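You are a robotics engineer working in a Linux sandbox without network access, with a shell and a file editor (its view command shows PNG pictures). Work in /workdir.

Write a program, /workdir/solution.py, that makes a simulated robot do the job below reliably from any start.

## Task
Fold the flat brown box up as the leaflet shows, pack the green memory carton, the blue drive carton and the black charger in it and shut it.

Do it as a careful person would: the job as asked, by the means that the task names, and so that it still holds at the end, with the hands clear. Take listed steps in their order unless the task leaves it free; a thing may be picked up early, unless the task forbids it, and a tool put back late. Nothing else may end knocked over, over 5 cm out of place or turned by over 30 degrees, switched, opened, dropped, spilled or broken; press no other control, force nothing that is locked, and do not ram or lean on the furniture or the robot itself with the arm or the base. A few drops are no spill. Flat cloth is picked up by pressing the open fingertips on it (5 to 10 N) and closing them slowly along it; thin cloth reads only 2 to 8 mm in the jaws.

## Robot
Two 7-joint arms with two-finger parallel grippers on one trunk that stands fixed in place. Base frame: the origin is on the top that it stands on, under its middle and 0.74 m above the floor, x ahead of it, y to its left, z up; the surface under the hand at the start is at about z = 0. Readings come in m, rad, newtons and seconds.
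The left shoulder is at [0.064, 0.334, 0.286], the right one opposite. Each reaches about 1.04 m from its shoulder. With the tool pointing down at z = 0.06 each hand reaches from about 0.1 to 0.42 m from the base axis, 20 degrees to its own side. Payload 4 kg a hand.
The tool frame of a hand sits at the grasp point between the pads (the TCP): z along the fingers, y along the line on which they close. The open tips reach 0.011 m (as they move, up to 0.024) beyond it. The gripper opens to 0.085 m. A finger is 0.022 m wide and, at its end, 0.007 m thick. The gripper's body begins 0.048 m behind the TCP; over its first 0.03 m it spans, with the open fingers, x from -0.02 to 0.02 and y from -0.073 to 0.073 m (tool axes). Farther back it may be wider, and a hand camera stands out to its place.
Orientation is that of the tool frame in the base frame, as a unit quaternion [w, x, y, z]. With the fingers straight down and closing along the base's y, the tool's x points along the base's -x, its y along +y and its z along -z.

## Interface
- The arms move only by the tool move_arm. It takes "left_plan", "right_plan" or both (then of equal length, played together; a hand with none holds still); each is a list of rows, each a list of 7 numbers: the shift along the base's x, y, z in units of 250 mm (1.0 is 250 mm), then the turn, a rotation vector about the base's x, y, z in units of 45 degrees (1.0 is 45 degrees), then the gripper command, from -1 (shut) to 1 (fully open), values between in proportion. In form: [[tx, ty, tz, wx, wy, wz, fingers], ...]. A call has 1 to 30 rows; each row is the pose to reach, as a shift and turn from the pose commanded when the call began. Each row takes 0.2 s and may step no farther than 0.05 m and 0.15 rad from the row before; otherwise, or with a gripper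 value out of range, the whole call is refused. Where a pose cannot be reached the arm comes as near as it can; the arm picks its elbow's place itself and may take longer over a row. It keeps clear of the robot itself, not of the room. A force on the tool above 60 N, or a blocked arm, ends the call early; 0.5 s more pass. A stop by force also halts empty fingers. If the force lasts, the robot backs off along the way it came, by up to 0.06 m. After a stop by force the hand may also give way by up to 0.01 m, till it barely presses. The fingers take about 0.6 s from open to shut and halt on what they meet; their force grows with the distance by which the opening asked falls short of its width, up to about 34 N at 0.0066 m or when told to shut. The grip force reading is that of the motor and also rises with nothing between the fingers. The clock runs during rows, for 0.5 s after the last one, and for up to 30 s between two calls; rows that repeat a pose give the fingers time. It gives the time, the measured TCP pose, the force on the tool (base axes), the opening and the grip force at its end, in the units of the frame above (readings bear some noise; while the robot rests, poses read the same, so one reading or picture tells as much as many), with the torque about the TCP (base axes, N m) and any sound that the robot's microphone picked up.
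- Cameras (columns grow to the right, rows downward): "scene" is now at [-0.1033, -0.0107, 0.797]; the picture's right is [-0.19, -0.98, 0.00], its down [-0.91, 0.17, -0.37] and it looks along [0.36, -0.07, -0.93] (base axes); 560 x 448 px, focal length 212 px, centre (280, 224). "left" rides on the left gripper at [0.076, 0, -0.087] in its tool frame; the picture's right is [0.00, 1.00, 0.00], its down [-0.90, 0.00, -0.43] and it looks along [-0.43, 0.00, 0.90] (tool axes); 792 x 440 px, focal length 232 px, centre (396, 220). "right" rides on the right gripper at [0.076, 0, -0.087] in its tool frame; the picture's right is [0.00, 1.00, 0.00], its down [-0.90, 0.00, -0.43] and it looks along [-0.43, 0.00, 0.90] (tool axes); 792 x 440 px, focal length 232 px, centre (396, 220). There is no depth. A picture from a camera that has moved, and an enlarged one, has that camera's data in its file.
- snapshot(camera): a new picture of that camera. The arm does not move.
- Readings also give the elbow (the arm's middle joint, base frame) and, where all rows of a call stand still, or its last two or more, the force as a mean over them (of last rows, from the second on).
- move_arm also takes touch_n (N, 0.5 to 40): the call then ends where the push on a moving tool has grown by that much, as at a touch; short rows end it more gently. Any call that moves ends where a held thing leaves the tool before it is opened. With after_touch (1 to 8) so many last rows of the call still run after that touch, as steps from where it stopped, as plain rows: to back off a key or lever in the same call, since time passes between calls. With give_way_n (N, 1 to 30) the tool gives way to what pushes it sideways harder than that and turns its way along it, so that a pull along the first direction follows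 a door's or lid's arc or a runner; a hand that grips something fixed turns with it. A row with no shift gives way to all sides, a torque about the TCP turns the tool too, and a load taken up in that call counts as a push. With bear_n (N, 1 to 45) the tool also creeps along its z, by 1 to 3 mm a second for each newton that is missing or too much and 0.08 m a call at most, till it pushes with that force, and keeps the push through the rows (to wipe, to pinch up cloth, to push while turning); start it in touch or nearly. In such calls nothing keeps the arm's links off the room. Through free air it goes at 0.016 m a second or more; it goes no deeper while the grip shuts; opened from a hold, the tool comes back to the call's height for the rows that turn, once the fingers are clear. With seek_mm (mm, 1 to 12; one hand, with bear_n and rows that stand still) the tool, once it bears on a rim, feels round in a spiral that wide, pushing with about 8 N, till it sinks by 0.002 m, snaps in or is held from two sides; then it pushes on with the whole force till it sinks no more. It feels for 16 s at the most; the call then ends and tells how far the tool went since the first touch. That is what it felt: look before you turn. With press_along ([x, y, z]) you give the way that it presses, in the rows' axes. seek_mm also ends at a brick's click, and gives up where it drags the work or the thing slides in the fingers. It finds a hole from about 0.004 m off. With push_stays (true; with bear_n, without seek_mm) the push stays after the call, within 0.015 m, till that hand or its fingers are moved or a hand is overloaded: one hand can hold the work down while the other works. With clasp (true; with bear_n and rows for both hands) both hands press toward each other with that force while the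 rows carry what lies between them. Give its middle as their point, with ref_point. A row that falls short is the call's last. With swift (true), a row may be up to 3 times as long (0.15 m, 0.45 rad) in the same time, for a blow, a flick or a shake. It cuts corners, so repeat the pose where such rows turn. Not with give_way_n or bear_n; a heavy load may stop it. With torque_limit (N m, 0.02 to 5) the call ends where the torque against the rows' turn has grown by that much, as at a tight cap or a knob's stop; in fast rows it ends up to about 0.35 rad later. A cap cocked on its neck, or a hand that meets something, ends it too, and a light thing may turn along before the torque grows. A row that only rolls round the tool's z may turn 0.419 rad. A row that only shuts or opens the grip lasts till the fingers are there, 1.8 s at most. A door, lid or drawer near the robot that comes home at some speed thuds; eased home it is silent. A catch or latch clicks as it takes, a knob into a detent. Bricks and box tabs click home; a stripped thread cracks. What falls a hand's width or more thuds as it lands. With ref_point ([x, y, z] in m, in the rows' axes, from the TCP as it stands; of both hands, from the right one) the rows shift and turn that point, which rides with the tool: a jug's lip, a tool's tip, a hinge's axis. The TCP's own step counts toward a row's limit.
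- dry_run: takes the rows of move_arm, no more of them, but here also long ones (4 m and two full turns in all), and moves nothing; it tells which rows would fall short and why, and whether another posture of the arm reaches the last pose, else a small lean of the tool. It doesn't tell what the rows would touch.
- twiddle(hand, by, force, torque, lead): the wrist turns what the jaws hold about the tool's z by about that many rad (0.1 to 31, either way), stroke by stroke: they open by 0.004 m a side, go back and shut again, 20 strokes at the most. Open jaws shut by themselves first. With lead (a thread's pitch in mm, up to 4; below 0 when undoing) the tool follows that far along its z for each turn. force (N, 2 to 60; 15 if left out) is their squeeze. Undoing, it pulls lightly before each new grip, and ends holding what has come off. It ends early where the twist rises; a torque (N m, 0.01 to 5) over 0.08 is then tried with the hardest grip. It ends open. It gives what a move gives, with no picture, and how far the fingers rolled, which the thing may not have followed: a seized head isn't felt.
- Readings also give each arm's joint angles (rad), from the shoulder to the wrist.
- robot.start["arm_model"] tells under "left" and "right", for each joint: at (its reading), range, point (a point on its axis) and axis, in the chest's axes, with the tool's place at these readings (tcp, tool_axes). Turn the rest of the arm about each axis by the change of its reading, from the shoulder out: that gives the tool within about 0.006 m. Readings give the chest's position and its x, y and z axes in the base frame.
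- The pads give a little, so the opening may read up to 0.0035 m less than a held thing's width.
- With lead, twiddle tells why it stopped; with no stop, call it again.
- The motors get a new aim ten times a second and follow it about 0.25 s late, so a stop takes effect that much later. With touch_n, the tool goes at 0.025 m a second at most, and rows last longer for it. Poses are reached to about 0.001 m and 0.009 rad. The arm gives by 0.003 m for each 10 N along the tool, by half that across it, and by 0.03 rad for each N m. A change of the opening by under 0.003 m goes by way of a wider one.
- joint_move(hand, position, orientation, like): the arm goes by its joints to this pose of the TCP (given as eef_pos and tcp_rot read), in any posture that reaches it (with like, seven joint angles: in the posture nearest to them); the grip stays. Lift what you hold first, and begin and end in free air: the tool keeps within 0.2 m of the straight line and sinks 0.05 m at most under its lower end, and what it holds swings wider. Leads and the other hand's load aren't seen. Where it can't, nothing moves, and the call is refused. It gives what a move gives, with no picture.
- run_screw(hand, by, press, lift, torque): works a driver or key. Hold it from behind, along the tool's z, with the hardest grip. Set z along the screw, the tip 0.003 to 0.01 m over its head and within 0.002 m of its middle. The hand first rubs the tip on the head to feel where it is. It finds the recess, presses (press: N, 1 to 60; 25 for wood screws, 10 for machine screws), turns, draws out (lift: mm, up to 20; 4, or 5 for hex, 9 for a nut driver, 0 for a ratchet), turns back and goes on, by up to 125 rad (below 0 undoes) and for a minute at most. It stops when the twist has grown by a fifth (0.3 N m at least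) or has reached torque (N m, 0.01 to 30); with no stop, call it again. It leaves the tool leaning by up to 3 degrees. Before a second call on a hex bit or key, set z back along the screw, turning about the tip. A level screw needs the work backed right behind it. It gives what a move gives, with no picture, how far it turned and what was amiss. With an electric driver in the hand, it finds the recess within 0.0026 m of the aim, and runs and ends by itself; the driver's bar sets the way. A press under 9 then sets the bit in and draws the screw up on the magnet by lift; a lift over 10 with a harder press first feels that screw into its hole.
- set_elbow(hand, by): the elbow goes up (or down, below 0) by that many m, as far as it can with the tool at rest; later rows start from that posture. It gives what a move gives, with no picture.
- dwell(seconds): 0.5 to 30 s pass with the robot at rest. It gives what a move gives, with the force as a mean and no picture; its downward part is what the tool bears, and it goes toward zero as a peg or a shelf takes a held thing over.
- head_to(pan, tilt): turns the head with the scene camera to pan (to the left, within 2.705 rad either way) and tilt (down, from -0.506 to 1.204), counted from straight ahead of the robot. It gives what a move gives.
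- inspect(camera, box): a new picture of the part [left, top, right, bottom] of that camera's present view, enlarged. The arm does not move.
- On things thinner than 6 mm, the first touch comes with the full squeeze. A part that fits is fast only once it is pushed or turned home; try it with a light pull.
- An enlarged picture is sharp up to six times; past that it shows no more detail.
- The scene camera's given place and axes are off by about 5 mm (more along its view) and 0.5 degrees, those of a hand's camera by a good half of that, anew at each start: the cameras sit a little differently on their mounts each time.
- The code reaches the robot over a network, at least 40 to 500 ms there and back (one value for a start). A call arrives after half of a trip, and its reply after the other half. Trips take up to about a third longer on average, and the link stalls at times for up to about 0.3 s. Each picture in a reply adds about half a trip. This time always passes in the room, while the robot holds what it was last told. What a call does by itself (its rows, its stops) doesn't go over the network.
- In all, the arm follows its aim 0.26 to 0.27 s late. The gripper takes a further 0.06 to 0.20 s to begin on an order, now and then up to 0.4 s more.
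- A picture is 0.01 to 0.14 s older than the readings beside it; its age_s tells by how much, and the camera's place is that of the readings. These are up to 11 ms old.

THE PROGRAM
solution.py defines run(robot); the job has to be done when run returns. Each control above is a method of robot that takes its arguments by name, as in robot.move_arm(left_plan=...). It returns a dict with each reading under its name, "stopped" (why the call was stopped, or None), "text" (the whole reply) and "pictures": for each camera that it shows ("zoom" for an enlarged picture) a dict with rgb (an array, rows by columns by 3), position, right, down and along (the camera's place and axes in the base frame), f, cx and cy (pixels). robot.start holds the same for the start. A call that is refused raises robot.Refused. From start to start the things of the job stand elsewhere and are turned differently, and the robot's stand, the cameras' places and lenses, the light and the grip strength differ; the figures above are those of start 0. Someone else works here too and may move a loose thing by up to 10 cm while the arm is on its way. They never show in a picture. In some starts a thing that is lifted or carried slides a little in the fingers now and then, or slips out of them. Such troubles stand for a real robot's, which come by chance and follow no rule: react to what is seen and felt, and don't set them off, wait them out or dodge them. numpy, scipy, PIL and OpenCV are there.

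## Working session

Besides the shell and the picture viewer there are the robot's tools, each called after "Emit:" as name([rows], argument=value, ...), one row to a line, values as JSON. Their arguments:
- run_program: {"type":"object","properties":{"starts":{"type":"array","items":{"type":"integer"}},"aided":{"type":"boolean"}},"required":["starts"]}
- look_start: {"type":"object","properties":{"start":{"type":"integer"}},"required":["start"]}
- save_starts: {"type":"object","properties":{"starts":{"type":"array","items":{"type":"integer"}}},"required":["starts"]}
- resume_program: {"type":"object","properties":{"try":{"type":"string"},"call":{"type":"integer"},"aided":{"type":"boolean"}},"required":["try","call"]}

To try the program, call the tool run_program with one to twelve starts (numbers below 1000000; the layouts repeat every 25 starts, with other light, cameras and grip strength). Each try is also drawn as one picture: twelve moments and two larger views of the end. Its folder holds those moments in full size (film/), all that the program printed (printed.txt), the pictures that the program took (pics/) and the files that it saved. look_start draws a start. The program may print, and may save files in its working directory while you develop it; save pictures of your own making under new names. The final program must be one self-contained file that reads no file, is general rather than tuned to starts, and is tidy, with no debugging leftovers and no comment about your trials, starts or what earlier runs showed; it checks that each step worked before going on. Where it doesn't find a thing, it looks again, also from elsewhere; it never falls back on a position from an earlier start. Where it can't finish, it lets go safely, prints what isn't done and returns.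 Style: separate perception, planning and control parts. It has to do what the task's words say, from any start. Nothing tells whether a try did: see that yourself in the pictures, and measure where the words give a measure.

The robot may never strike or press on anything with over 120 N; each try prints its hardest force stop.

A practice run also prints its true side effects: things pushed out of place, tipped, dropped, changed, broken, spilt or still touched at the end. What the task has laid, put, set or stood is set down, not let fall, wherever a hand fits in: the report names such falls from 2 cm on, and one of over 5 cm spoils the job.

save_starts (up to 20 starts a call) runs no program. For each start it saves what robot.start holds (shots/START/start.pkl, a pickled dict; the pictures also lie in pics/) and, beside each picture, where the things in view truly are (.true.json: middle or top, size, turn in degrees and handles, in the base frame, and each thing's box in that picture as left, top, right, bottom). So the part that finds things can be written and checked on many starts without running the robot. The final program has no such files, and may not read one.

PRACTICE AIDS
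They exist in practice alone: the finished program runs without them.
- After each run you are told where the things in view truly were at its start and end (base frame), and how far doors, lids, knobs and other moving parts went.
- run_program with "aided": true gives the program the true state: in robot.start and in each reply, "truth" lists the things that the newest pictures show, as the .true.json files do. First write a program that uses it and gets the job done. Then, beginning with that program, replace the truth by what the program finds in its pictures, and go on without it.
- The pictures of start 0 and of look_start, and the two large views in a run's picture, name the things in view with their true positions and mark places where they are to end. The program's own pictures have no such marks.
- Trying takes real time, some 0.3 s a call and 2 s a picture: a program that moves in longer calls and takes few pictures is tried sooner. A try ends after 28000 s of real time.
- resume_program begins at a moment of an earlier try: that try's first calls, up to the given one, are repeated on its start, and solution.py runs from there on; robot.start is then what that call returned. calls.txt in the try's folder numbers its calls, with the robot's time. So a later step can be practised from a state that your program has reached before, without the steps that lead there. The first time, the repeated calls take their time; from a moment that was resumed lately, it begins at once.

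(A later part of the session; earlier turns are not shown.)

```bash
cd /workdir; cat src/3_planning.py
```

```text
# ======================================================================================================
# Planning: hand poses for each move, chosen for reach and clearance
# ======================================================================================================

SIDES_STATION = Place(0.237, 0.0, 90)
TURNING_STATION = Place(0.15, 0.0, -90)
FRONT_STATION = Place(0.237, -0.04, 0)
LID_STATION = Place(0.25, -0.12, 0)
WORK_STRIP, WORK_DEPTH = (-0.345, 0.275), (-0.075, 0.435)
PACKING_DEPTH, ABOVE_ITEMS = 11, 33
BENCH_PLAY, TRAY_PLAY, RELEASE_PLAY = 22, 12, 9
BOUNDS_MIDDLE, BOUNDS_HALF_SIZE = (0.22, 0.0, 0.25), (0.40, 0.80, 0.30)

SHOULDERS = {hand: np.array([0.06, SIDE[hand] * 0.33, 0.286]) for hand in HANDS}
LEAST_WRIST_DISTANCE = 0.245
MOST_ROLL = 166
ROBOT_BALLS = np.array([(0, 0, z, 0.052) for z in (0.0, 0.04)]
                       + [(x, 0, z, 0.032) for x in (0.02, 0.048) for z in (0.05, 0.08)]
                       + [(0, 0, z, 0.035) for z in np.arange(0.1, 0.5, 0.04)]
                       + [(0.06, y, z, 0.05) for y in (-0.333, 0.333) for z in np.arange(0, 0.33, 0.04)])
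FINGER_BALLS, FINGER_BALL_SLACK = 6, 0.018
LEAST_ROOM = -0.004
REST_JOINTS = [0.2, 0.15, 0.0, 2.05, 0.0, 0.92, -0.2]


def rest_pose(hand):
    """Out of the other hand's way, with the camera on the work."""
    return Pose(np.array([0.36, SIDE[hand] * 0.27, 0.21]), attitude(AHEAD))


def viewpoints(hand):
    """Poses from which the hand's camera sees the middle of the bench, the trunk's side and the outer part."""
    side = SIDE[hand]
    return [Pose(np.array([x, side * y, z]), attitude(heading(side * camera)))
            for x, y, z, camera in ((0.26, 0.04, 0.21, -90), (0.20, 0.12, 0.18, 60), (0.33, 0.34, 0.20, 60))]


def hand_balls(poses):
    """The hand, its camera and the wrist as balls (x, y, z, radius) at each of the poses."""
    placed = []
    for pose in poses:
        half = 500 * pose.gap
        pairs = ((half + 3, 13, 12), (half + 4, -4, 13), (0.8 * half + 16, -27, 22), (40 + half / 6, -56, 26))
        balls = [(0, sign * y, z, radius) for y, z, radius in pairs for sign in (1, -1)]
        balls += [(0, 0, -75, 40), (0, 0, -110, 42), (-32, 0, -103, 29), (55, 0, -102, 26), (80, 0, -102, 25),
                  (52, 18, -152, 34), (52, -18, -152, 34)] + [(0, 0, -z, 47) for z in (160, 205, 250, 295, 335)]
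        balls = np.array(balls) / 1000
        balls[:, :3] = pose.rot.apply(balls[:, :3]) + pose.pos
        placed.append(balls)
    return np.concatenate(placed)


def card_balls(box, in_tray):
    """The edges of the card that stand up from the bench, as balls.

    A hand that works in the tray passes closer to the side walls than balls can tell, so these are then left out.
    """
    points = box.outline_points()
    x, _, z = box.place.to_own(points).T
    points = points[(z > 12) & ~(in_tray & (np.abs(x) > 90) & (z < RIM_HEIGHT + 6))]
    return np.column_stack([points, np.zeros(len(points))])


def wall_balls(right_end, left_end, far_end):
    """Huge balls for the walls at which the bench may end, and for the leaflet, which leans away from the work.

    It stands beyond the work if the bench runs on there, and else behind the trunk.
    """
    stand = WORK_DEPTH[bool(far_end > WORK_DEPTH[1] + 0.05)]
    sides = [(0.25, end + np.sign(end) * 50, 0.2, 50) for end in (right_end, left_end)]
    return np.array(sides + [(stand + np.sign(stand) * 50 * cos(20), 0, -50 * sin(20), 50)])


def elbow_swing(hand, pose, elbow):
    """How far the elbow stands out of the upright plane through shoulder and wrist."""
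    return abs((elbow - SHOULDERS[hand]) @ heading(outward(hand, pose) + 90))


def clearance(balls, others):
    if not len(others):
        return 1.0
    distances = np.linalg.norm(balls[:, None, :3] - others[None, :, :3], axis=2)
    return (distances - balls[:, None, 3] - others[None, :, 3]).min()


def split_attitude(rot):
    """The camera's azimuth and the lean (a rotation vector) that make up a tool orientation."""
    along = rot.apply(UP)
    axis = np.cross(along, UP)
    size = np.linalg.norm(axis)
    lean = axis / size * np.arctan2(size, -along[2]) if size > 1e-9 else np.zeros(3)
    return azimuth((Rotation.from_rotvec(-lean) * rot).apply(AHEAD)), lean


def outward(hand, pose):
    """The camera's azimuth at which the last joint is in the middle of its range."""
    return azimuth(pose.wrist - SHOULDERS[hand])


def leeway(hand, poses, obstacles=()):
    """The least room, in metres, that the arm has to its limits, the robot and the obstacles at these poses."""
    reach = min(np.linalg.norm(pose.wrist - SHOULDERS[hand]) for pose in poses) - LEAST_WRIST_DISTANCE
    rolls = [wrap(split_attitude(pose.rot)[0] - outward(hand, pose)) for pose in poses]
    roll = (MOST_ROLL - np.abs(np.degrees(np.unwrap(np.radians(rolls)))).max()) / 1000
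    balls = hand_balls(poses)
    body = balls.reshape(len(poses), -1, 4)[:, FINGER_BALLS:]
    return min(reach, roll, (body[..., 2] - body[..., 3]).min(), clearance(balls, ROBOT_BALLS),
               clearance(balls, obstacles))


def best_choice(options, what, enough=0.022):
    """Of (leeway, cost, choice) options, the cheapest choice that has enough room, or else the roomiest."""
    options = [option for option in options if option[0] > LEAST_ROOM]
    if not options:
        raise Trouble(f'no way to reach {what}')
    return max(options, key=lambda option: min(option[0], enough) - option[1])[2]


def within_bounds(poses):
    """The poses, provided that they all lie over the bench."""
    if not all(np.all(np.abs(pose.pos - BOUNDS_MIDDLE) < BOUNDS_HALF_SIZE) for pose in poses):
        raise Trouble('a move would leave the work space')
    return poses


def straight_path(start, targets, step, swing):
    """Poses along straight lines through the targets, at most a step and a swing apart."""
    path = []
    for target in within_bounds(targets):
        change = (target.rot * start.rot.inv()).as_rotvec()
        shift = target.pos - start.pos
        count = int(max(np.linalg.norm(shift) / step, np.degrees(np.linalg.norm(change)) / swing)) + 1
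        path += [Pose(start.pos + shift * share, Rotation.from_rotvec(change * share) * start.rot, target.gap)
                 for share in np.linspace(0, 1, count + 1)[1:]]
        start = target
    return path


def travel_path(hand, start, last_joint, targets):
    """Like straight_path, but the tool rolls the way round that keeps the last joint within its range,
    and each leg bows out as far as it must to stay clear of the shoulder and the trunk."""
    camera, lean = split_attitude(start.rot)
    near = outward(hand, start) - SIDE[hand] * np.degrees(last_joint)
    camera = near + wrap(camera - near)
    bows = [(0.0, AHEAD), *itertools.product((0.03, 0.06, 0.09, 0.12, 0.16), (AHEAD, LEFTWARD, -LEFTWARD))]
    path = []
    for target in within_bounds(targets):
        next_camera, next_lean = split_attitude(target.rot)
        next_camera = outward(hand, target) + wrap(next_camera - outward(hand, target))
        shift, roll, tilt = target.pos - start.pos, next_camera - camera, next_lean - lean
        turning = np.hypot(roll, np.degrees(np.linalg.norm(tilt)))
        needed, legs = min(leeway(hand, [start]), leeway(hand, [target]), 0.012) - 0.003, []
        for bow, way in bows:
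            count = int(max(np.linalg.norm(np.abs(shift) + np.pi * bow * np.abs(way)) / 0.045, turning / 7)) + 1
            leg = [Pose(start.pos + shift * share + bow * np.sin(np.pi * share) * way,
                        Rotation.from_rotvec(lean + tilt * share) * attitude(heading(camera + roll * share)),
                        target.gap) for share in np.linspace(0, 1, count + 1)[1:]]
            legs.append((min(leeway(hand, leg), needed) - 0.02 * bow, leg))
            if legs[-1][0] >= needed - 0.02 * bow:
                break
        path += max(legs, key=lambda leg: leg[0])[1]
        start, camera, lean = target, next_camera, next_lean
    return path


def plan_hold(hand, points, obstacles):
    """A pose that presses the shut fingers on one of the points, clear of the obstacles."""
    options = []
    for (rank, point), camera, ahead, aside in itertools.product(
            enumerate(points), (0, -90, 90), (0, 10, 20, 30), (-20, -10, 0, 10, 20)):
        pose = tips_on(point, attitude(heading(camera), (AHEAD, ahead), (LEFTWARD, aside)))
        cost = 0.0002 * np.hypot(ahead, aside) + 0.001 * rank
        options.append((leeway(hand, [pose, pose.raised(0.07)], obstacles), cost, pose))
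    return best_choice(options, 'a place to hold the box')


@dataclass(frozen=True)
class Pusher:
    """Shut fingers that work with their narrow side, in the upright plane across a crease.

    The wrist leans along the crease by lean; the camera is on the outer (1) or the inner (-1) side.
    """
    crease: np.ndarray
    out: np.ndarray
    lean: float = 0.0
    camera: int = 1

    def at(self, out, up, tilt=0.0):
        """The pose whose inner bottom corner is that far out from the crease and up from the bench."""
        along = np.cross(UP, self.out)
        rot = attitude(self.out * self.camera, (self.out, tilt), (along, self.lean))
        corner = self.crease + self.out * out / 1000 + UP * (up / 1000 + SHUT_TIP_HALF_THICKNESS * abs(sin(self.lean)))
        return Pose(corner - rot.apply([-FINGER_HALF_WIDTH * self.camera, 0, tip_reach(0)]), rot)

    def wedging(self, angle, radius):
        """On the arc on which the panel's edge rides up by friction."""
        return self.at(radius * cos(angle), radius * sin(angle) - 0.5)

    def behind(self, angle, radius, pivot_height=CARD / 2, tilt=0.0):
        """Against the outer face of the panel when it is folded to this angle."""
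        return self.at(radius * cos(angle) + CARD / 2 * sin(angle),
                       radius * sin(angle) - CARD / 2 * cos(angle) + pivot_height, tilt)

    def sweep(self, length):
        return [self.at(length + 8, 70), self.at(length + 8, 0), self.behind(80, length - 10),
                self.behind(145, length - 10)]


def plan_side_fold(place, side):
    """The hand and pusher that fold a side wall, and the other hand's hold."""
    out = place.axis(side, 0)
    hand = 'left' if out[1] > 0 else 'right'
    options = []
    for y, lean in itertools.product((0, -20, 20), range(-32, 33, 4)):
        pusher = Pusher(place.point(side * SIDE_CREASE, y), out, lean)
        options.append((leeway(hand, pusher.sweep(SIDE_LENGTH)), 0.0003 * abs(lean) + 0.0002 * abs(y), (y, pusher)))
    y, pusher = best_choice(options, 'a side wall')
    points = [place.point(-side * x, y, CARD) for x in (55, 40, 25)]
    return hand, pusher, plan_hold(OTHER[hand], points, hand_balls(pusher.sweep(SIDE_LENGTH)))


def ear_poses(box, side, end, top, leans):
    """A function from the ear's angle (and the tips' height) to the pose that pushes it there."""
    place, low, radius = box.place, 9, 40
    wall_x = SIDE_CREASE + (low + 6) / np.tan(np.radians(box.angle(side_name(side, 'side'))))

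    def at(angle, height=low):
        share = np.clip(angle / top, 0, 1)
        rot = attitude(place.axis(side * cos(26 * share), -end * sin(26 * share)),
                       (place.axis(-side, 0), leans[0] + (14 - leans[0]) * share), (AHEAD, leans[1]))
        along = place.axis(-side * sin(angle), end * cos(angle))
        normal = place.axis(side * cos(angle), end * sin(angle))
        axes = rot.as_matrix()
        stand_off = CARD / 2 + 11 * abs(normal @ axes[:, 0]) + 9 * abs(normal @ axes[:, 1])
        crease = place.point(side * wall_x, EAR_CREASE[end], height)
        return tips_on(crease + (along * radius + normal * stand_off) / 1000, rot)

    return at


def plan_ear_fold(box, side, end, top):
    """The hand and pose function that fold an ear in, and the other hand's hold."""
    def sweep(at):
        return [at(-35, 75), at(-35), at(40), at(90), at(top), at(60, 70)]

    hand = 'left' if box.place.axis(side, 0)[1] > 0 else 'right'
    options = []
    for leans in itertools.product((0, 5, 10, 15), repeat=2):
        at = ear_poses(box, side, end, top, leans)
        options.append((leeway(hand, sweep(at)), 0.0004 * leans[0] + 0.0006 * leans[1], at))
    at = best_choice(options, 'an ear', enough=0.015)
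    points = [box.place.point(-side * x, -end * y, CARD) for x, y in ((55, 20), (40, 20), (55, 0), (40, 0))]
    card = card_balls(box, in_tray=False) - (0, 0, 0, FINGER_BALL_SLACK)
    return hand, at, plan_hold(OTHER[hand], points, np.concatenate([hand_balls(sweep(at)), card]))


def plan_clasp(places):
    """For each hand, a function from a place of the flat blank and a stand-off to the pose at its edge."""
    def edge_poses(hand, y, half_width, lean, camera):
        side = SIDE[hand] * np.sign(places[0].axis(1, 0)[1])

        def at(place, off):
            return Pusher(place.point(0, y), place.axis(side, 0), lean, camera).at(half_width + off, -0.2)

        return at

    options = []
    ends = (places[0], places[len(places) // 2], places[-1])
    for y, half_width in ((0, 146.5), (-40, 146.5), (40, 146.5), (-85, 144.4), (80, 144.4), (186, 133)):
        rooms, cost, edges = [], 0.0, {}
        for hand in HANDS:
            tries = []
            for lean, camera in itertools.product(range(-24, 25, 4), (1, -1)):
                edge = edge_poses(hand, y, half_width, lean, camera)
                poses = [edge(places[0], 12)] + [edge(place, 0) for place in ends] + [edge(places[-1], 12)]
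                far = max(pose.pos[0] for pose in poses) - 0.33
                tries.append((leeway(hand, poses), 0.0004 * abs(lean) + 0.003 * (camera < 0) + 0.2 * max(far, 0), edge))
            room, price, edges[hand] = max(tries, key=lambda option: min(option[0], 0.022) - option[1])
            rooms.append(room)
            cost += price
        options.append((min(rooms), cost, edges))
    return best_choice(options, 'the edges of the blank')


def plan_carry(box, side, places):
    """The hand and poses that slide the box through the places by a pinch on a standing side wall."""
    wall = box.angle(side_name(side, 'side'))
    if wall < 55:
        raise Trouble('no wall stands to carry the box by')
    grip_x = SIDE_CREASE + 22 / np.tan(np.radians(wall))
    options = []
    for hand, camera, y, lean in itertools.product(HANDS, (1, -1), (0, -25, 25), range(-24, 25, 8)):
        def pinch(place):
            rot = attitude(place.axis(0, camera), (place.axis(0, 1), lean))
            return tips_around(place.point(side * grip_x, y, 22), rot, 0.0)

        path = [pinch(place) for place in places]
        probes = [path[0].opened(0.04)] + path[::3] + [path[-1].opened(0.04)]
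        across = max(-SIDE[hand] * pose.pos[1] for pose in path)
        options.append((leeway(hand, probes), 0.0002 * abs(lean) + 0.0001 * abs(y) + 0.03 * across, (hand, path)))
    return best_choice(options, 'a wall to carry the box by')


FRONT_LEAN = 17


def front_jaws(place, y, z, tilt, gap):
    """Jaws that close across the front wall, their middle at (y, z), the wrist tilted toward the front."""
    rot = attitude(place.axis(1, 0), (place.axis(0, -1), tilt), (place.axis(1, 0), FRONT_LEAN))
    return tips_around(place.point(0, y, z), rot, gap)


def outer_pad(place, y, z, tilt, gap):
    """The same jaws, placed by the tip of the pad that is outside the box."""
    return front_jaws(place, y + 500 * gap * cos(tilt), z + 500 * gap * sin(tilt), tilt, gap)


def tray_pinch(place, tipped_by, gap):
    """A pinch on the right side wall, with the tray tipped up about the back crease."""
    rot = attitude(place.axis(0, -1), (place.axis(0, -1), 55))
    flat = tips_around(place.point(SIDE_CREASE, 5, 26), rot, 0.0)
    crease, tipping = place.point(0, WALL_CREASE, CARD / 2), turn(place.axis(-1, 0), tipped_by)
    return Pose(crease + tipping.apply(flat.pos - crease), tipping * rot, gap)


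def behind_lid(place, wall, lid, radius=107):
    """Shut fingers against the outside of the lid: at its far end while it hangs over them, then at the radius."""
    pusher, slope = Pusher(place.point(-5, WALL_CREASE), place.axis(0, 1), -8), wall + lid
    out, up = (LID_CREASE - WALL_CREASE) * np.array([cos(wall), sin(wall)]) + (0, CARD / 2)
    if slope < 90:
        length = FLAP_CREASE - LID_CREASE
        return pusher.at(out + length * cos(slope) + CARD / 2, up + length * sin(slope) - 16)
    return pusher.at(out + radius * cos(slope) + CARD / 2 * sin(slope),
                     up + radius * sin(slope) - CARD / 2 * cos(slope), np.interp(slope, (90, 150), (0, 15)))


@dataclass(frozen=True)
class Grasp:
    """How a hand holds an item across its width: how deep and how far along it, the camera's end, and two leans."""
    hand: str
    item: Item
    depth: float
    shift: float
    camera: int
    lean: float
    side_lean: float

    def pose(self, lie, play):
        """With the item lying so and the fingers open by play beyond its width."""
        item, middle = self.item, lie.point(0, 0)
        rot = attitude(lie.axis(0, self.camera), (lie.axis(0, 1), self.lean), (lie.axis(1, 0), self.side_lean))
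        flat = tips_on(lie.point(0, self.shift, item.height - self.depth), rot, item.width / 1000)
        return Pose(lie.point(0, 0, lie.floor) + lie.tipping.apply(flat.pos - middle), lie.tipping * rot,
                    (item.width + play) / 1000)

    def setting_down(self, lie, play):
        """The same once the item has settled square in the fingers."""
        return replace(self, side_lean=0).pose(lie, play)


def item_balls(item, lie):
    ends = item.length / 2 - item.width / 2
    centres = lie.to_room([(0, y, item.height - item.width / 2) for y in (-ends, 0, ends)])
    return np.column_stack([centres, np.full(3, item.width / 2000)])


def grasp_options(hand, item, lie, obstacles, depth, failed=(), most_lean=48):
    """(leeway, cost, grasp) for the ways in which the hand could take the item from above, the best first.

    Poses close to those that have failed cost extra.
    """
    options = []
    for shift, camera, lean, side_lean in itertools.product(
            (0, -24, 24), (1, -1), range(-most_lean, most_lean + 1, 4), (0, -8, 8)):
        grasp = Grasp(hand, item, depth, shift, camera, lean, side_lean)
        pose = grasp.pose(lie, BENCH_PLAY)
        cost = (0.0002 * (abs(lean) + abs(lean - lie.pitch)) / 2 + 0.0001 * max(camera * lean, 0)
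                + 0.001 * abs(side_lean) + 0.0003 * abs(shift)
                + sum(0.02 for other in failed if np.all(np.less(pose.apart(other), (0.018, 14)))))
        options.append((leeway(hand, [pose, pose.raised(0.06)], obstacles), cost, grasp))
    return sorted(options, key=lambda option: option[1] - min(option[0], 0.022))


def crowding(bench, pose, toward):
    """How far the hand reaches over strange things beside the work strip, at the pose and on its way from there."""
    way = (toward.pos - pose.pos) * (1, 1, 0)
    balls = hand_balls([pose.shifted(share * way) for share in (0, 0.1, 0.2, 0.3)])
    _, y, z, radius = balls.T
    balls = balls[(z - radius < 0.16) & ((y < WORK_STRIP[0]) | (y > WORK_STRIP[1]))]
    return (balls[:, 3] + 0.015 - bench.room_at(balls)).max(initial=0.0)


def plan_transfer(bench, item, lie, obstacles, goals, goal_obstacles, depth, failed):
    """The grasp and goal (of each hand's (cost, lie) goals, either way round) with which to move an item."""
    options = []
    for hand in HANDS:
        across = -SIDE[hand] * lie.y
        if across > (0.13 if lie.x > 0.12 else 0.0):
            continue
        idle = hand_balls([rest_pose(OTHER[hand])])
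        ways = [(cost, way) for cost, goal in goals[hand] for way in (goal, goal.turned_round())]
        grasps = grasp_options(hand, item, lie, np.concatenate([obstacles, idle]), depth, failed)
        for rank, (room, cost, grasp) in enumerate(option for option in grasps if option[0] > LEAST_ROOM):
            if rank >= 30 and len(options) >= 10:
                break
            first = grasp.pose(lie, BENCH_PLAY)
            for goal_cost, goal in ways:
                last = grasp.setting_down(goal, RELEASE_PLAY)
                goal_room = leeway(hand, [last.raised(by) for by in (0, 0.04, 0.08, 0.12)],
                                   np.concatenate([goal_obstacles, idle]))
                if goal_room > LEAST_ROOM:
                    detour = 0.02 * across + 0.3 * (crowding(bench, first, last) + crowding(bench, last, first))
                    options.append((min(room, goal_room), cost + goal_cost + detour, (grasp, goal)))
    return best_choice(options, f'the {item.name} and a place for it')


def carry_height(box, lie, goal):
    """How high the item must go to clear the box, whose lid may spring up when it is taken."""
    if box.angle('back wall') > 3:
        box = replace(box.folded({'back wall': max(box.angle('back wall'), 45)}), tipped=False)
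    points, way = box.outline_points(), np.linspace(lie.point(0, 0), goal.point(0, 0), 20)
    near = np.linalg.norm(points[:, None, :2] - way[None, :, :2], axis=2).min(axis=1) < 0.07
    return max(points[near, 2].max(initial=0) + 0.014, 0.04) + (0 if lie.is_flat else 0.035)


def parking_places(bench, item, lie, hand):
    """The best few (cost, lie) at which the item would lie free, outside the work strip, on the hand's side."""
    edge = abs(WORK_STRIP[hand == 'left']) + item.width / 2000 + 0.012
    found = []
    for x, y in itertools.product(np.arange(0.27, 0.40, 0.01), np.arange(edge, edge + 0.22, 0.01)):
        goal = Lie(x, SIDE[hand] * y, -90)
        if bench.is_bare(goal, item.width / 2 + 24, item.length / 2 + 6):
            way = np.linspace(lie.point(0, 0), goal.point(0, 0), 12)
            squeeze = max(0.075 - bench.room_at(way[4:]).min(), 0)
            found.append((0.05 * (y - edge) + 0.04 * abs(x - 0.30) + 0.3 * squeeze, goal))
    return sorted(found, key=lambda option: option[0])[:4]


def staging_places(box, lies):
    """The best few (cost, lie) on the base of the flat blank, from which an item can be taken with a fresh grip."""
    if not box.is_flat or any(lies_in_tray(lie, box.place) for lie in lies):
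        return []
    spots = [box.place.point(x, y)[:2] for x, y in itertools.product((-45, 0, 45), repeat=2)]
    found = [(0.022 + 0.04 * np.linalg.norm(spot - (0.25, -0.05)), Lie(*spot, -90, CARD)) for spot in spots]
    return sorted(found, key=lambda option: option[0])[:3]


def waiting_places(bench, box, lies, item):
    """For each hand, the (cost, lie) places to which it could take the item out of the way.

    The right side is preferred: from there the way into the box is short and low, and not over the lid.
    """
    right, left = (parking_places(bench, item, lies[item], hand) for hand in ('right', 'left'))
    if not right:
        return {'right': [], 'left': left}
    staging = staging_places(box, lies.values())
    return {'right': right + staging, 'left': [(cost + 0.05, goal) for cost, goal in left] + staging}


def retreat_from(lie):
    """A place near the lid station at which the box leaves the most room round something that lies there."""
    places = [replace(LID_STATION, x=LID_STATION.x + x, y=LID_STATION.y + y)
              for x, y in itertools.product((-0.03, 0.03), (-0.085, 0.085))]
    return max(places, key=lambda place: np.linalg.norm(place.point(0, BLANK_MIDDLE) - lie.point(0, 0)))


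def is_in_the_way(item, place, box):
    """Whether the item lies where the box or the hands need room, or where no upright hand could take it."""
    corners = item.corners(place, 0)
    if corners[:, 1].max() > WORK_STRIP[0] and corners[:, 1].min() < WORK_STRIP[1]:
        return True
    if np.linalg.norm(box.outline_points()[:, None, :2] - corners[None, :, :2], axis=2).min() < 0.04:
        return True
    hand = 'left' if place.y > 0 else 'right'
    room, _, grasp = grasp_options(hand, item, place, (), PACKING_DEPTH, most_lean=16)[0]
    return room < 0.01 or grasp.side_lean != 0 or grasp.shift != 0


def lies_in_tray(place, box_place):
    x, y, _ = box_place.to_own(place.point(0, 0))
    return abs(x) < SIDE_CREASE and abs(y) < WALL_CREASE


def lies_free(lie, box):
    """Whether an item lies flat, and neither on the back wall nor on the lid."""
    x, y, _ = box.place.to_own(lie.point(0, 0))
    return lie.is_flat and not (abs(x) < SIDE_CREASE and WALL_CREASE < y < FLAP_CREASE)


def lies_packed(item, lie, box_place):
    """Whether the item lies flat in the tray and leaves room for the flap, the wings and the items that follow it."""
    x, y, _ = box_place.to_own(item.corners(lie, 0)).T
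    edge = SIDE_CREASE - 8 if item is ITEMS[-1] else item.slot + item.width / 2 + 7
    return lie.is_flat and 8 - SIDE_CREASE < x.min() and x.max() < edge and np.abs(y - SLOT_Y).max() < 55
```

```bash
cd /workdir; cat src/4_control.py; cat dev/hook_job.py; cat r.sh
```

```text
# ======================================================================================================
# Control: moving the arms and taking pictures
# ======================================================================================================

MOST_CALLS_A_MOVE = 16
ARM_STIFFNESS = 2.5  # newtons for each millimetre that a push is aimed beyond the card


class Mirror:
    """The robot as seen in a mirror, left for right, so that one plan serves rooms that lie either way."""
    FLIP, FLIP_QUATERNION = np.array([1, -1, 1]), np.array([1, -1, 1, -1])

    def __init__(self, robot, reading):
        self.robot, self.Refused = robot, robot.Refused
        self.start = self.reflect(reading)

    def reflect(self, reply):
        image = dict(reply)
        for hand, other in OTHER.items():
            if f'{other}_eef_pos' in reply:
                image.update({f'{hand}_{key}': reply[f'{other}_{key}'] for key in ('finger_gap', 'joint angles')})
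                image.update({f'{hand}_{key}': self.FLIP * reply[f'{other}_{key}']
                              for key in ('eef_pos', 'ft_force', 'elbow')})
                image[f'{hand}_tcp_rot'] = self.FLIP_QUATERNION * reply[f'{other}_tcp_rot']
        image['pictures'] = {OTHER.get(camera, camera): self.reflect_picture(picture)
                             for camera, picture in reply.get('pictures', {}).items()}
        return image

    def reflect_picture(self, picture):
        rgb = np.ascontiguousarray(picture['rgb'][:, ::-1])
        return {**picture, 'rgb': rgb, 'cx': rgb.shape[1] - picture['cx'], 'right': -self.FLIP * picture['right'],
                **{key: self.FLIP * picture[key] for key in ('position', 'down', 'along')}}

    def move_arm(self, **arguments):
        plans = {f'{OTHER[hand]}_plan': (np.array(arguments.pop(f'{hand}_plan')) * (1, -1, 1, -1, 1, -1, 1)).tolist()
                 for hand in HANDS if f'{hand}_plan' in arguments}
        return self.reflect(self.robot.move_arm(**plans, **arguments))

    def joint_move(self, hand, position, orientation, like):
        return self.reflect(self.robot.joint_move(hand=OTHER[hand], position=(self.FLIP * position).tolist(),
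                                                  orientation=(self.FLIP_QUATERNION * orientation).tolist(), like=like))

    def dwell(self, seconds):
        return self.reflect(self.robot.dwell(seconds=seconds))

    def snapshot(self, camera):
        return self.reflect(self.robot.snapshot(camera=OTHER.get(camera, camera)))

    def inspect(self, camera, box):
        """The box is in the pixels of the real picture."""
        return self.reflect(self.robot.inspect(camera=OTHER.get(camera, camera), box=box))


class Arms:
    """Runs paths of poses on the robot and keeps track of the pose that each hand was last told."""

    def __init__(self, robot):
        self.robot = robot
        self.reading = robot.start
        self.sounds = []
        self.moves = 0
        self.laden = set()
        self.aim = {hand: self.measured(hand) for hand in HANDS}

    def call(self, control, **arguments):
        try:
            reply = getattr(self.robot, control)(**arguments)
        except self.robot.Refused as refusal:
            raise Trouble(f'{control} was refused: {refusal}') from refusal
        self.reading = {**self.reading, **reply}
        self.sounds += re.findall(r'\w+', str(reply.get('heard') or ''))
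        return reply

    def measured(self, hand):
        w, x, y, z = self.reading[f'{hand}_tcp_rot']
        return Pose(np.array(self.reading[f'{hand}_eef_pos']), Rotation.from_quat([x, y, z, w]), self.gap(hand))

    def gap(self, hand):
        return self.reading[f'{hand}_finger_gap']

    def force(self, hand):
        return np.array(self.reading[f'{hand}_ft_force'])

    def wait(self, seconds):
        self.call('dwell', seconds=seconds)

    def steady_force(self, hand):
        self.wait(0.6)
        return self.force(hand)

    def take_bearings(self, hand):
        """Count further moves from where the hand really is."""
        self.aim[hand] = self.measured(hand).opened(self.aim[hand].gap)

    def rows(self, hand, path):
        start = self.aim[hand]
        return [[*map(float, (pose.pos - start.pos) / 0.25),
                 *map(float, (pose.rot * start.rot.inv()).as_rotvec() / (np.pi / 4)),
                 float(np.clip(2 * pose.gap / FULL_GAP - 1, -1, 1))] for pose in path]

    def fell_short(self, hand):
        """Whether the hand is farther from its aim than the load on it explains."""
        distance, turned = self.measured(hand).apart(self.aim[hand])
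        load = np.linalg.norm(self.force(hand))
        return distance > 0.007 + 0.001 * load or turned > 3 + 0.4 * load

    def is_carrying(self, hand):
        return hand in self.laden and self.aim[hand].gap == 0 and self.gap(hand) > 0.016

    def play(self, paths, **options):
        """Run one path a hand, together. Returns whether a touch, if one was asked for, ended them early.

        Card that slides off the fingers also stops the robot; the paths then go on from where it stands.
        """
        restarts = 0 if any(map(self.is_carrying, paths)) else 8
        for _ in range(MOST_CALLS_A_MOVE):
            if not any(paths.values()):
                return False
            length = min(max(map(len, paths.values())), 30)
            part = {hand: (path + (path[-1:] or [self.aim[hand]]) * length)[:length] for hand, path in paths.items()}
            plans = {f'{hand}_plan': self.rows(hand, path) for hand, path in part.items()}
            stopped = self.call('move_arm', **plans, **options)['stopped']
            self.moves += 1
            for hand, path in part.items():
                self.aim[hand] = path[-1]
                if stopped or 'bear_n' in options or self.fell_short(hand):
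                    self.take_bearings(hand)
            if not stopped:
                paths = {hand: path[length:] and straight_path(self.aim[hand], path[length:length + 1], 0.049, 8.5)
                         + path[length + 1:] for hand, path in paths.items()}
            elif 'left the tool' in stopped and restarts:
                row = re.search(r'row (\d+)', stopped)
                row = min(max(int(row.group(1)), 1), length) if row else 1
                paths = {hand: straight_path(self.aim[hand], [part[hand][row - 1]], 0.045, 8) + path[row:]
                         for hand, path in paths.items()}
                restarts -= 1
            elif 'touch_n' in options and 'left the tool' not in stopped:
                return True
            else:
                raise Trouble(f'a move was stopped: {stopped}')
        raise Trouble('a move did not come to its end')

    def move(self, hand, *targets, step=0.045, swing=8, **options):
        """Go through the targets along straight lines."""
        return self.play({hand: straight_path(self.aim[hand], targets, step, swing)}, **options)

    def travel(self, **targets):
        """Take each named hand through its list of targets in free air, and check that it got there."""
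        for _ in range(2):
            self.play({hand: travel_path(hand, self.aim[hand], self.reading[f'{hand}_joint angles'][6], poses)
                       for hand, poses in targets.items()})
            for hand in targets:
                self.take_bearings(hand)
            misses = {hand: self.aim[hand].apart(poses[-1]) for hand, poses in targets.items()}
            targets = {hand: [targets[hand][-1].at_least(self.aim[hand].pos[2]), targets[hand][-1]]
                       for hand, (distance, turned) in misses.items() if distance > 0.012 or turned > 4}
            if not targets:
                return
        raise Trouble('a hand did not get to its place')

    def come_over(self, hand, pose, height):
        """Cross to the pose at a safe height and come down to it."""
        self.travel(**{hand: [self.aim[hand].at_least(height), pose.at_least(height), pose]})

    def grip(self, hand, gap):
        self.laden.discard(hand)
        self.move(hand, self.aim[hand].opened(gap))

    def grip_item(self, hand):
        self.grip(hand, 0.0)
        self.laden.add(hand)

    def lift(self, hand, by):
        self.move(hand, self.aim[hand].raised(by))
        self.take_bearings(hand)

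    def go_to_rest(self, height):
        """Take the hands up to the height, then to their rest poses."""
        away = [hand for hand in HANDS if self.aim[hand].apart(rest_pose(hand))[0] > 0.012]
        if away:
            self.travel(**{hand: [self.aim[hand].at_least(height), rest_pose(hand)] for hand in away})
        for hand in away:
            pose = self.aim[hand]
            if elbow_swing(hand, pose, np.array(self.reading[f'{hand}_elbow'])) > 0.06:
                x, y, z, w = pose.rot.as_quat().tolist()
                self.call('joint_move', hand=hand, position=pose.pos.tolist(), orientation=[w, x, y, z],
                          like=REST_JOINTS)
                self.take_bearings(hand)

    def press(self, hand, pose, force, height):
        """Press the shut fingers down at the pose and keep the push while the other hand works."""
        self.come_over(hand, pose.raised(0.012), height)
        touched = self.move(hand, pose.raised(-0.01), step=0.003, touch_n=4)
        if not touched or self.aim[hand].pos[2] > pose.pos[2] + 0.007:
            raise Trouble(f'the {hand} hand did not find the card where it meant to hold it')
        self.move(hand, self.aim[hand], bear_n=force, push_stays=True, press_along=[0, 0, -1])

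    def picture(self, camera, window=None):
        if window is None:
            return self.call('snapshot', camera=camera)['pictures'][camera]
        return self.call('inspect', camera=camera, box=window)['pictures']['zoom']

RESUME=None
STOP=None
ABS=False
DROP=0
ABORT=0
exec(open('/workdir/dev/cfg.py').read())
def truth_box(spy,mir):
    T=spy.T; t=T.get('flat brown box')
    if not t: return None,{}
    pl=Place(t['centre'][0],-t['centre'][1] if mir else t['centre'][1],180-t['yaw'] if mir else t['yaw'])
    sw=lambda n: n.replace('left','#').replace('right','left').replace('#','right') if mir else n
    return pl,{sw(n):v['now'] for n,v in T.items() if 'now' in v and sw(n) in PANELS},t.get('tilt',0)
def ab(n): return ''.join(w[0] for w in n.split())
def report(j,spy,free=()):
    mir=isinstance(j.arms.robot,Mirror); r=truth_box(spy,mir); b=j.box
    o='  #%d look (%.0f,%.0f,%.1f)'%(spy.n,b.place.x*1000,b.place.y*1000,b.place.yaw)
    if r[0]:
        if not b.tipped: o+=' err %.1f,%.1f,%.1f'%(1000*(b.place.x-r[0].x),1000*(b.place.y-r[0].y),wrap(b.place.yaw-r[0].yaw))
        o+=''.join(' %s %.0f/%.0f'%(ab(n),b.angle(n),r[1].get(n,np.nan)) for n in PANELS if n in free or abs(b.angle(n)-r[1].get(n,b.angle(n)))>9)
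        if r[2]: o+=' tilt %s'%r[2]
    else: o+=''.join(' %s %.0f'%(ab(n),b.angle(n)) for n in free)
    open('looks.txt','a').write(o+'\n'); open('log.txt','a').write(o+'\n')
def dump_state(j):
    b=j.box; c=j.cameras
    d={k:v for k,v in vars(j).items() if k not in('arms','box','cameras','views','lies','looked_after','parked','packed','fallen','failed_grasps')}
    return dict(mir=isinstance(j.arms.robot,Mirror),sounds=j.arms.sounds,gaps={h:j.arms.aim[h].gap for h in HANDS},rest=d,
      box=b and (b.place.x,b.place.y,b.place.yaw,b.angles,b.tipped),cam=c and (c.bench,c.errors),
      places={i.name:(p.x,p.y,p.yaw) for i,p in j.lies.items()})
def load_state(j,spy,s):
    if s['mir']: j.arms=Arms(Mirror(spy,spy.start))
    j.arms.sounds=s['sounds']; vars(j).update(s['rest'])
    for h in HANDS: j.arms.aim[h]=j.arms.aim[h].opened(s['gaps'][h])
    if s['box']: j.box=Box(Place(*s['box'][:3]),*s['box'][3:])
    if s['cam']: j.cameras=Cameras.__new__(Cameras); j.cameras.bench,j.cameras.errors=s['cam']
    j.lies={i:Lie(*s['places'][i.name]) for i in ITEMS if i.name in s['places']}
def run(robot):
    import traceback
    spy=Spy(robot); j=Job(spy); first=0
    if RESUME:
        s=pickle.load(open('/workdir/runs/%s/state/%02d.pkl'%RESUME,'rb')); load_state(j,spy,s); first=RESUME[1]; spy.n=s['n']; spy.T=s['T']
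    look=Job.look
    def spy_look(self,*free,**kw):
        r=look(self,*free,**kw); report(self,spy,free); spy.tag(dump_state(self),free); return r
    Job.look=spy_look
    rest=Arms.go_to_rest
    def abs_rest(self,height):
        away=[h for h in HANDS if np.linalg.norm(self.aim[h].pos-rest_pose(h).pos)>0.005]; rest(self,height)
        for h in away:
            pose=rest_pose(h); x,y,z,w=pose.rot.as_quat().tolist()
            self.call('joint_move',hand=h,position=pose.pos.tolist(),orientation=[w,x,y,z],like=list(map(float,self.reading[h+'_joint angles']))); self.take_bearings(h)
    if ABS: Arms.go_to_rest=abs_rest
    sd=Job.set_down; dropped=set(); rng=np.random.default_rng(int(1e6*abs(spy.start['left_eef_pos'][1]))+int(1e6*abs(spy.start['right_eef_pos'][0])))
    def drop(self,hand,pose,height):
        if DROP and spy.step[:4]=='pack' and spy.step not in dropped and rng.random()<DROP:
            dropped.add(spy.step); a=self.arms; h=pose.opened(0.0); top=a.aim[hand].at_least(pose.pos[2]+height)
            path=travel_path(hand,a.aim[hand],a.reading[hand+'_joint angles'][6],[top,h.raised(height)])
            near=[k for k,q in enumerate(path) if np.linalg.norm(q.pos[:2]-pose.pos[:2])<(0.27 if height>0.1 else 0.12)]
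            k=rng.choice(near); a.play({hand:path[:k+1]}); at=np.round(self.box.place.to_own(a.aim[hand].pos)); a.grip(hand,pose.gap+0.012); a.wait(1.5); self.overview()
            t=spy.T[spy.step[9:]]; c=np.array(t['centre'])*(1,-1 if isinstance(a.robot,Mirror) else 1,1)
            print('DROP',spy.step[9:14],at,'->',np.round(self.box.place.to_own(c)),t['yaw'],t.get('tilt'),'#%d'%spy.n)
            raise Trouble('forced')
        return sd(self,hand,pose,height)
    Job.set_down=drop
    mv=Arms.move; todo=[rng.random()<ABORT]
    def abort_move(self,hand,*t,**kw):
        r=mv(self,hand,*t,**kw)
        if todo[0] and spy.step[:4]=='roll' and t[-1].gap==0.014:
            todo[0]=False; self.wait(6); raise Trouble('forced abort')
        return r
    Arms.move=abort_move
    os.makedirs('state',exist_ok=True); t0=time.time()
    steps=j.steps()
    for k,(title,step,args) in enumerate(steps):
        if k<first: continue
        j.arms.wait(0.5)
        pickle.dump({**dump_state(j),'n':spy.n,'T':spy.T},open('state/%02d.pkl'%k,'wb'))
        spy.step=title; 
        for f in('looks.txt','log.txt'): open(f,'a').write('[%d] #%d t%.0f r%.0f %s\n'%(k,spy.n,spy.last['time_s'],time.time()-t0,title))
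        if STOP is not None and k>=STOP: return
        try:
            if not j.attempt(title,step,args,*([TRIES] if TRIES else [])): print('FAILED at',k); return
        except BaseException: print(traceback.format_exc()[-900:]); return
        if k==1: report(j,spy)
    print('DONE t%.0f r%.0f'%(spy.last['time_s'],time.time()-t0),{ab(n):v['now'] for n,v in spy.T.items() if n in('lid','back wall','lid flap','inner wall')})
#!/bin/bash
# ./r.sh RUN STEP [STOP] [TRIES] : build for a resume; prints the call number.   ./r.sh - 0 STOP TRIES : from the start
cd /workdir
if [ "$1" = "-" ]; then echo "RESUME=None; STOP=${3:-None}; TRIES=${4:-1}" > dev/cfg.py
else R=$(basename $(ls -d runs/$1*|head -1)); echo "RESUME=('$R',$2); STOP=${3:-None}; TRIES=${4:-1}" > dev/cfg.py
python3 -c "import pickle;print('$R call',pickle.load(open('runs/$R/state/%02d.pkl'%$2,'rb'))['n'])"; fi
./build.sh dev/hook_job.py
```

```bash
cd /workdir; ls runs/071_start323/pics | grep png | tr '\n' ' ' | sed 's/.png//g' | cut -c1-2600; echo; grep -h -E "lw [0-9]" runs/06[5679]_start*/looks.txt | grep -o -E "[lr]lw [0-9]+/[0-9]+" | sort | uniq -c | sort -k2,2 -k1,1nr | awk '{printf "%s %s x%s; ",$2,$3,$1}'
```

```text
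000_left 000_right 000_scene 004_scene 005_zoom 006_left 007_right 009_left 013_right 018_right 029_zoom 030_left 031_right 034_right 045_zoom 046_left 048_right 051_left 064_zoom 065_left 066_right 069_right 077_zoom 078_left 079_right 082_right 089_zoom 090_left 091_right 094_right 104_zoom 105_left 106_right 109_zoom 110_left 111_right 119_zoom 120_left 121_right 125_zoom 126_left 140_zoom 141_left 142_right 147_zoom 148_right 161_zoom 162_left 163_right 167_zoom 168_left 178_zoom 179_left 180_right 184_zoom 185_left 195_zoom 196_left 197_right 201_zoom 202_right 211_zoom 212_left 213_right 217_zoom 218_right 227_zoom 228_left 229_right 232_zoom 233_right 240_zoom 241_left 242_right 247_zoom 248_right 269_zoom 270_left 271_right 275_zoom 276_right 315_zoom 316_left 317_right 320_zoom 321_left 328_zoom 329_left 330_right 334_zoom 335_right 347_zoom 348_left 349_right 353_zoom 354_right 370_zoom 371_left 372_right 377_zoom 378_left 389_zoom 390_left 391_right 396_zoom 397_left 410_zoom 411_left 413_right 422_zoom 423_left 424_right 426_right 436_zoom 437_left 438_right 440_right 449_zoom 450_left 451_right 454_right 463_zoom 464_left 465_right 469_zoom 470_left 493_zoom 494_left 495_right 496_zoom 498_left 499_right 501_zoom 502_left 509_zoom 510_left 511_right 515_zoom 516_left 539_zoom 540_left 541_right 542_zoom 544_left 545_right 547_zoom 548_left 555_zoom 556_left 557_right 561_zoom 562_left 584_zoom 585_left 586_right 588_zoom 589_left 596_zoom 597_left 598_right 602_zoom 603_left 624_zoom 625_left 626_right 628_zoom 629_left 636_zoom 637_left 638_right 656_zoom 657_left 658_right 660_zoom 661_left 668_zoom 669_left 670_right 675_zoom 676_left 698_zoom 699_left 700_right 

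llw 90/91 x3; llw 90/92 x3; llw 92/92 x3; llw 24/24 x2; llw 88/90 x2; llw 88/91 x2; llw 89/90 x2; llw 90/90 x2; llw 91/91 x2; llw 91/93 x2; llw 84/86 x1; llw 85/88 x1; llw 87/89 x1; llw 89/89 x1; llw 91/92 x1; llw 92/91 x1; llw 93/93 x1; llw 94/94 x1; rlw 91/90 x6; rlw 93/92 x5; rlw 92/90 x4; rlw 90/89 x3; rlw 87/86 x2; rlw 89/88 x2; rlw 91/91 x2; rlw 88/87 x1; rlw 89/89 x1; rlw 91/92 x1; rlw 93/91 x1; rlw 95/95 x1; 
```

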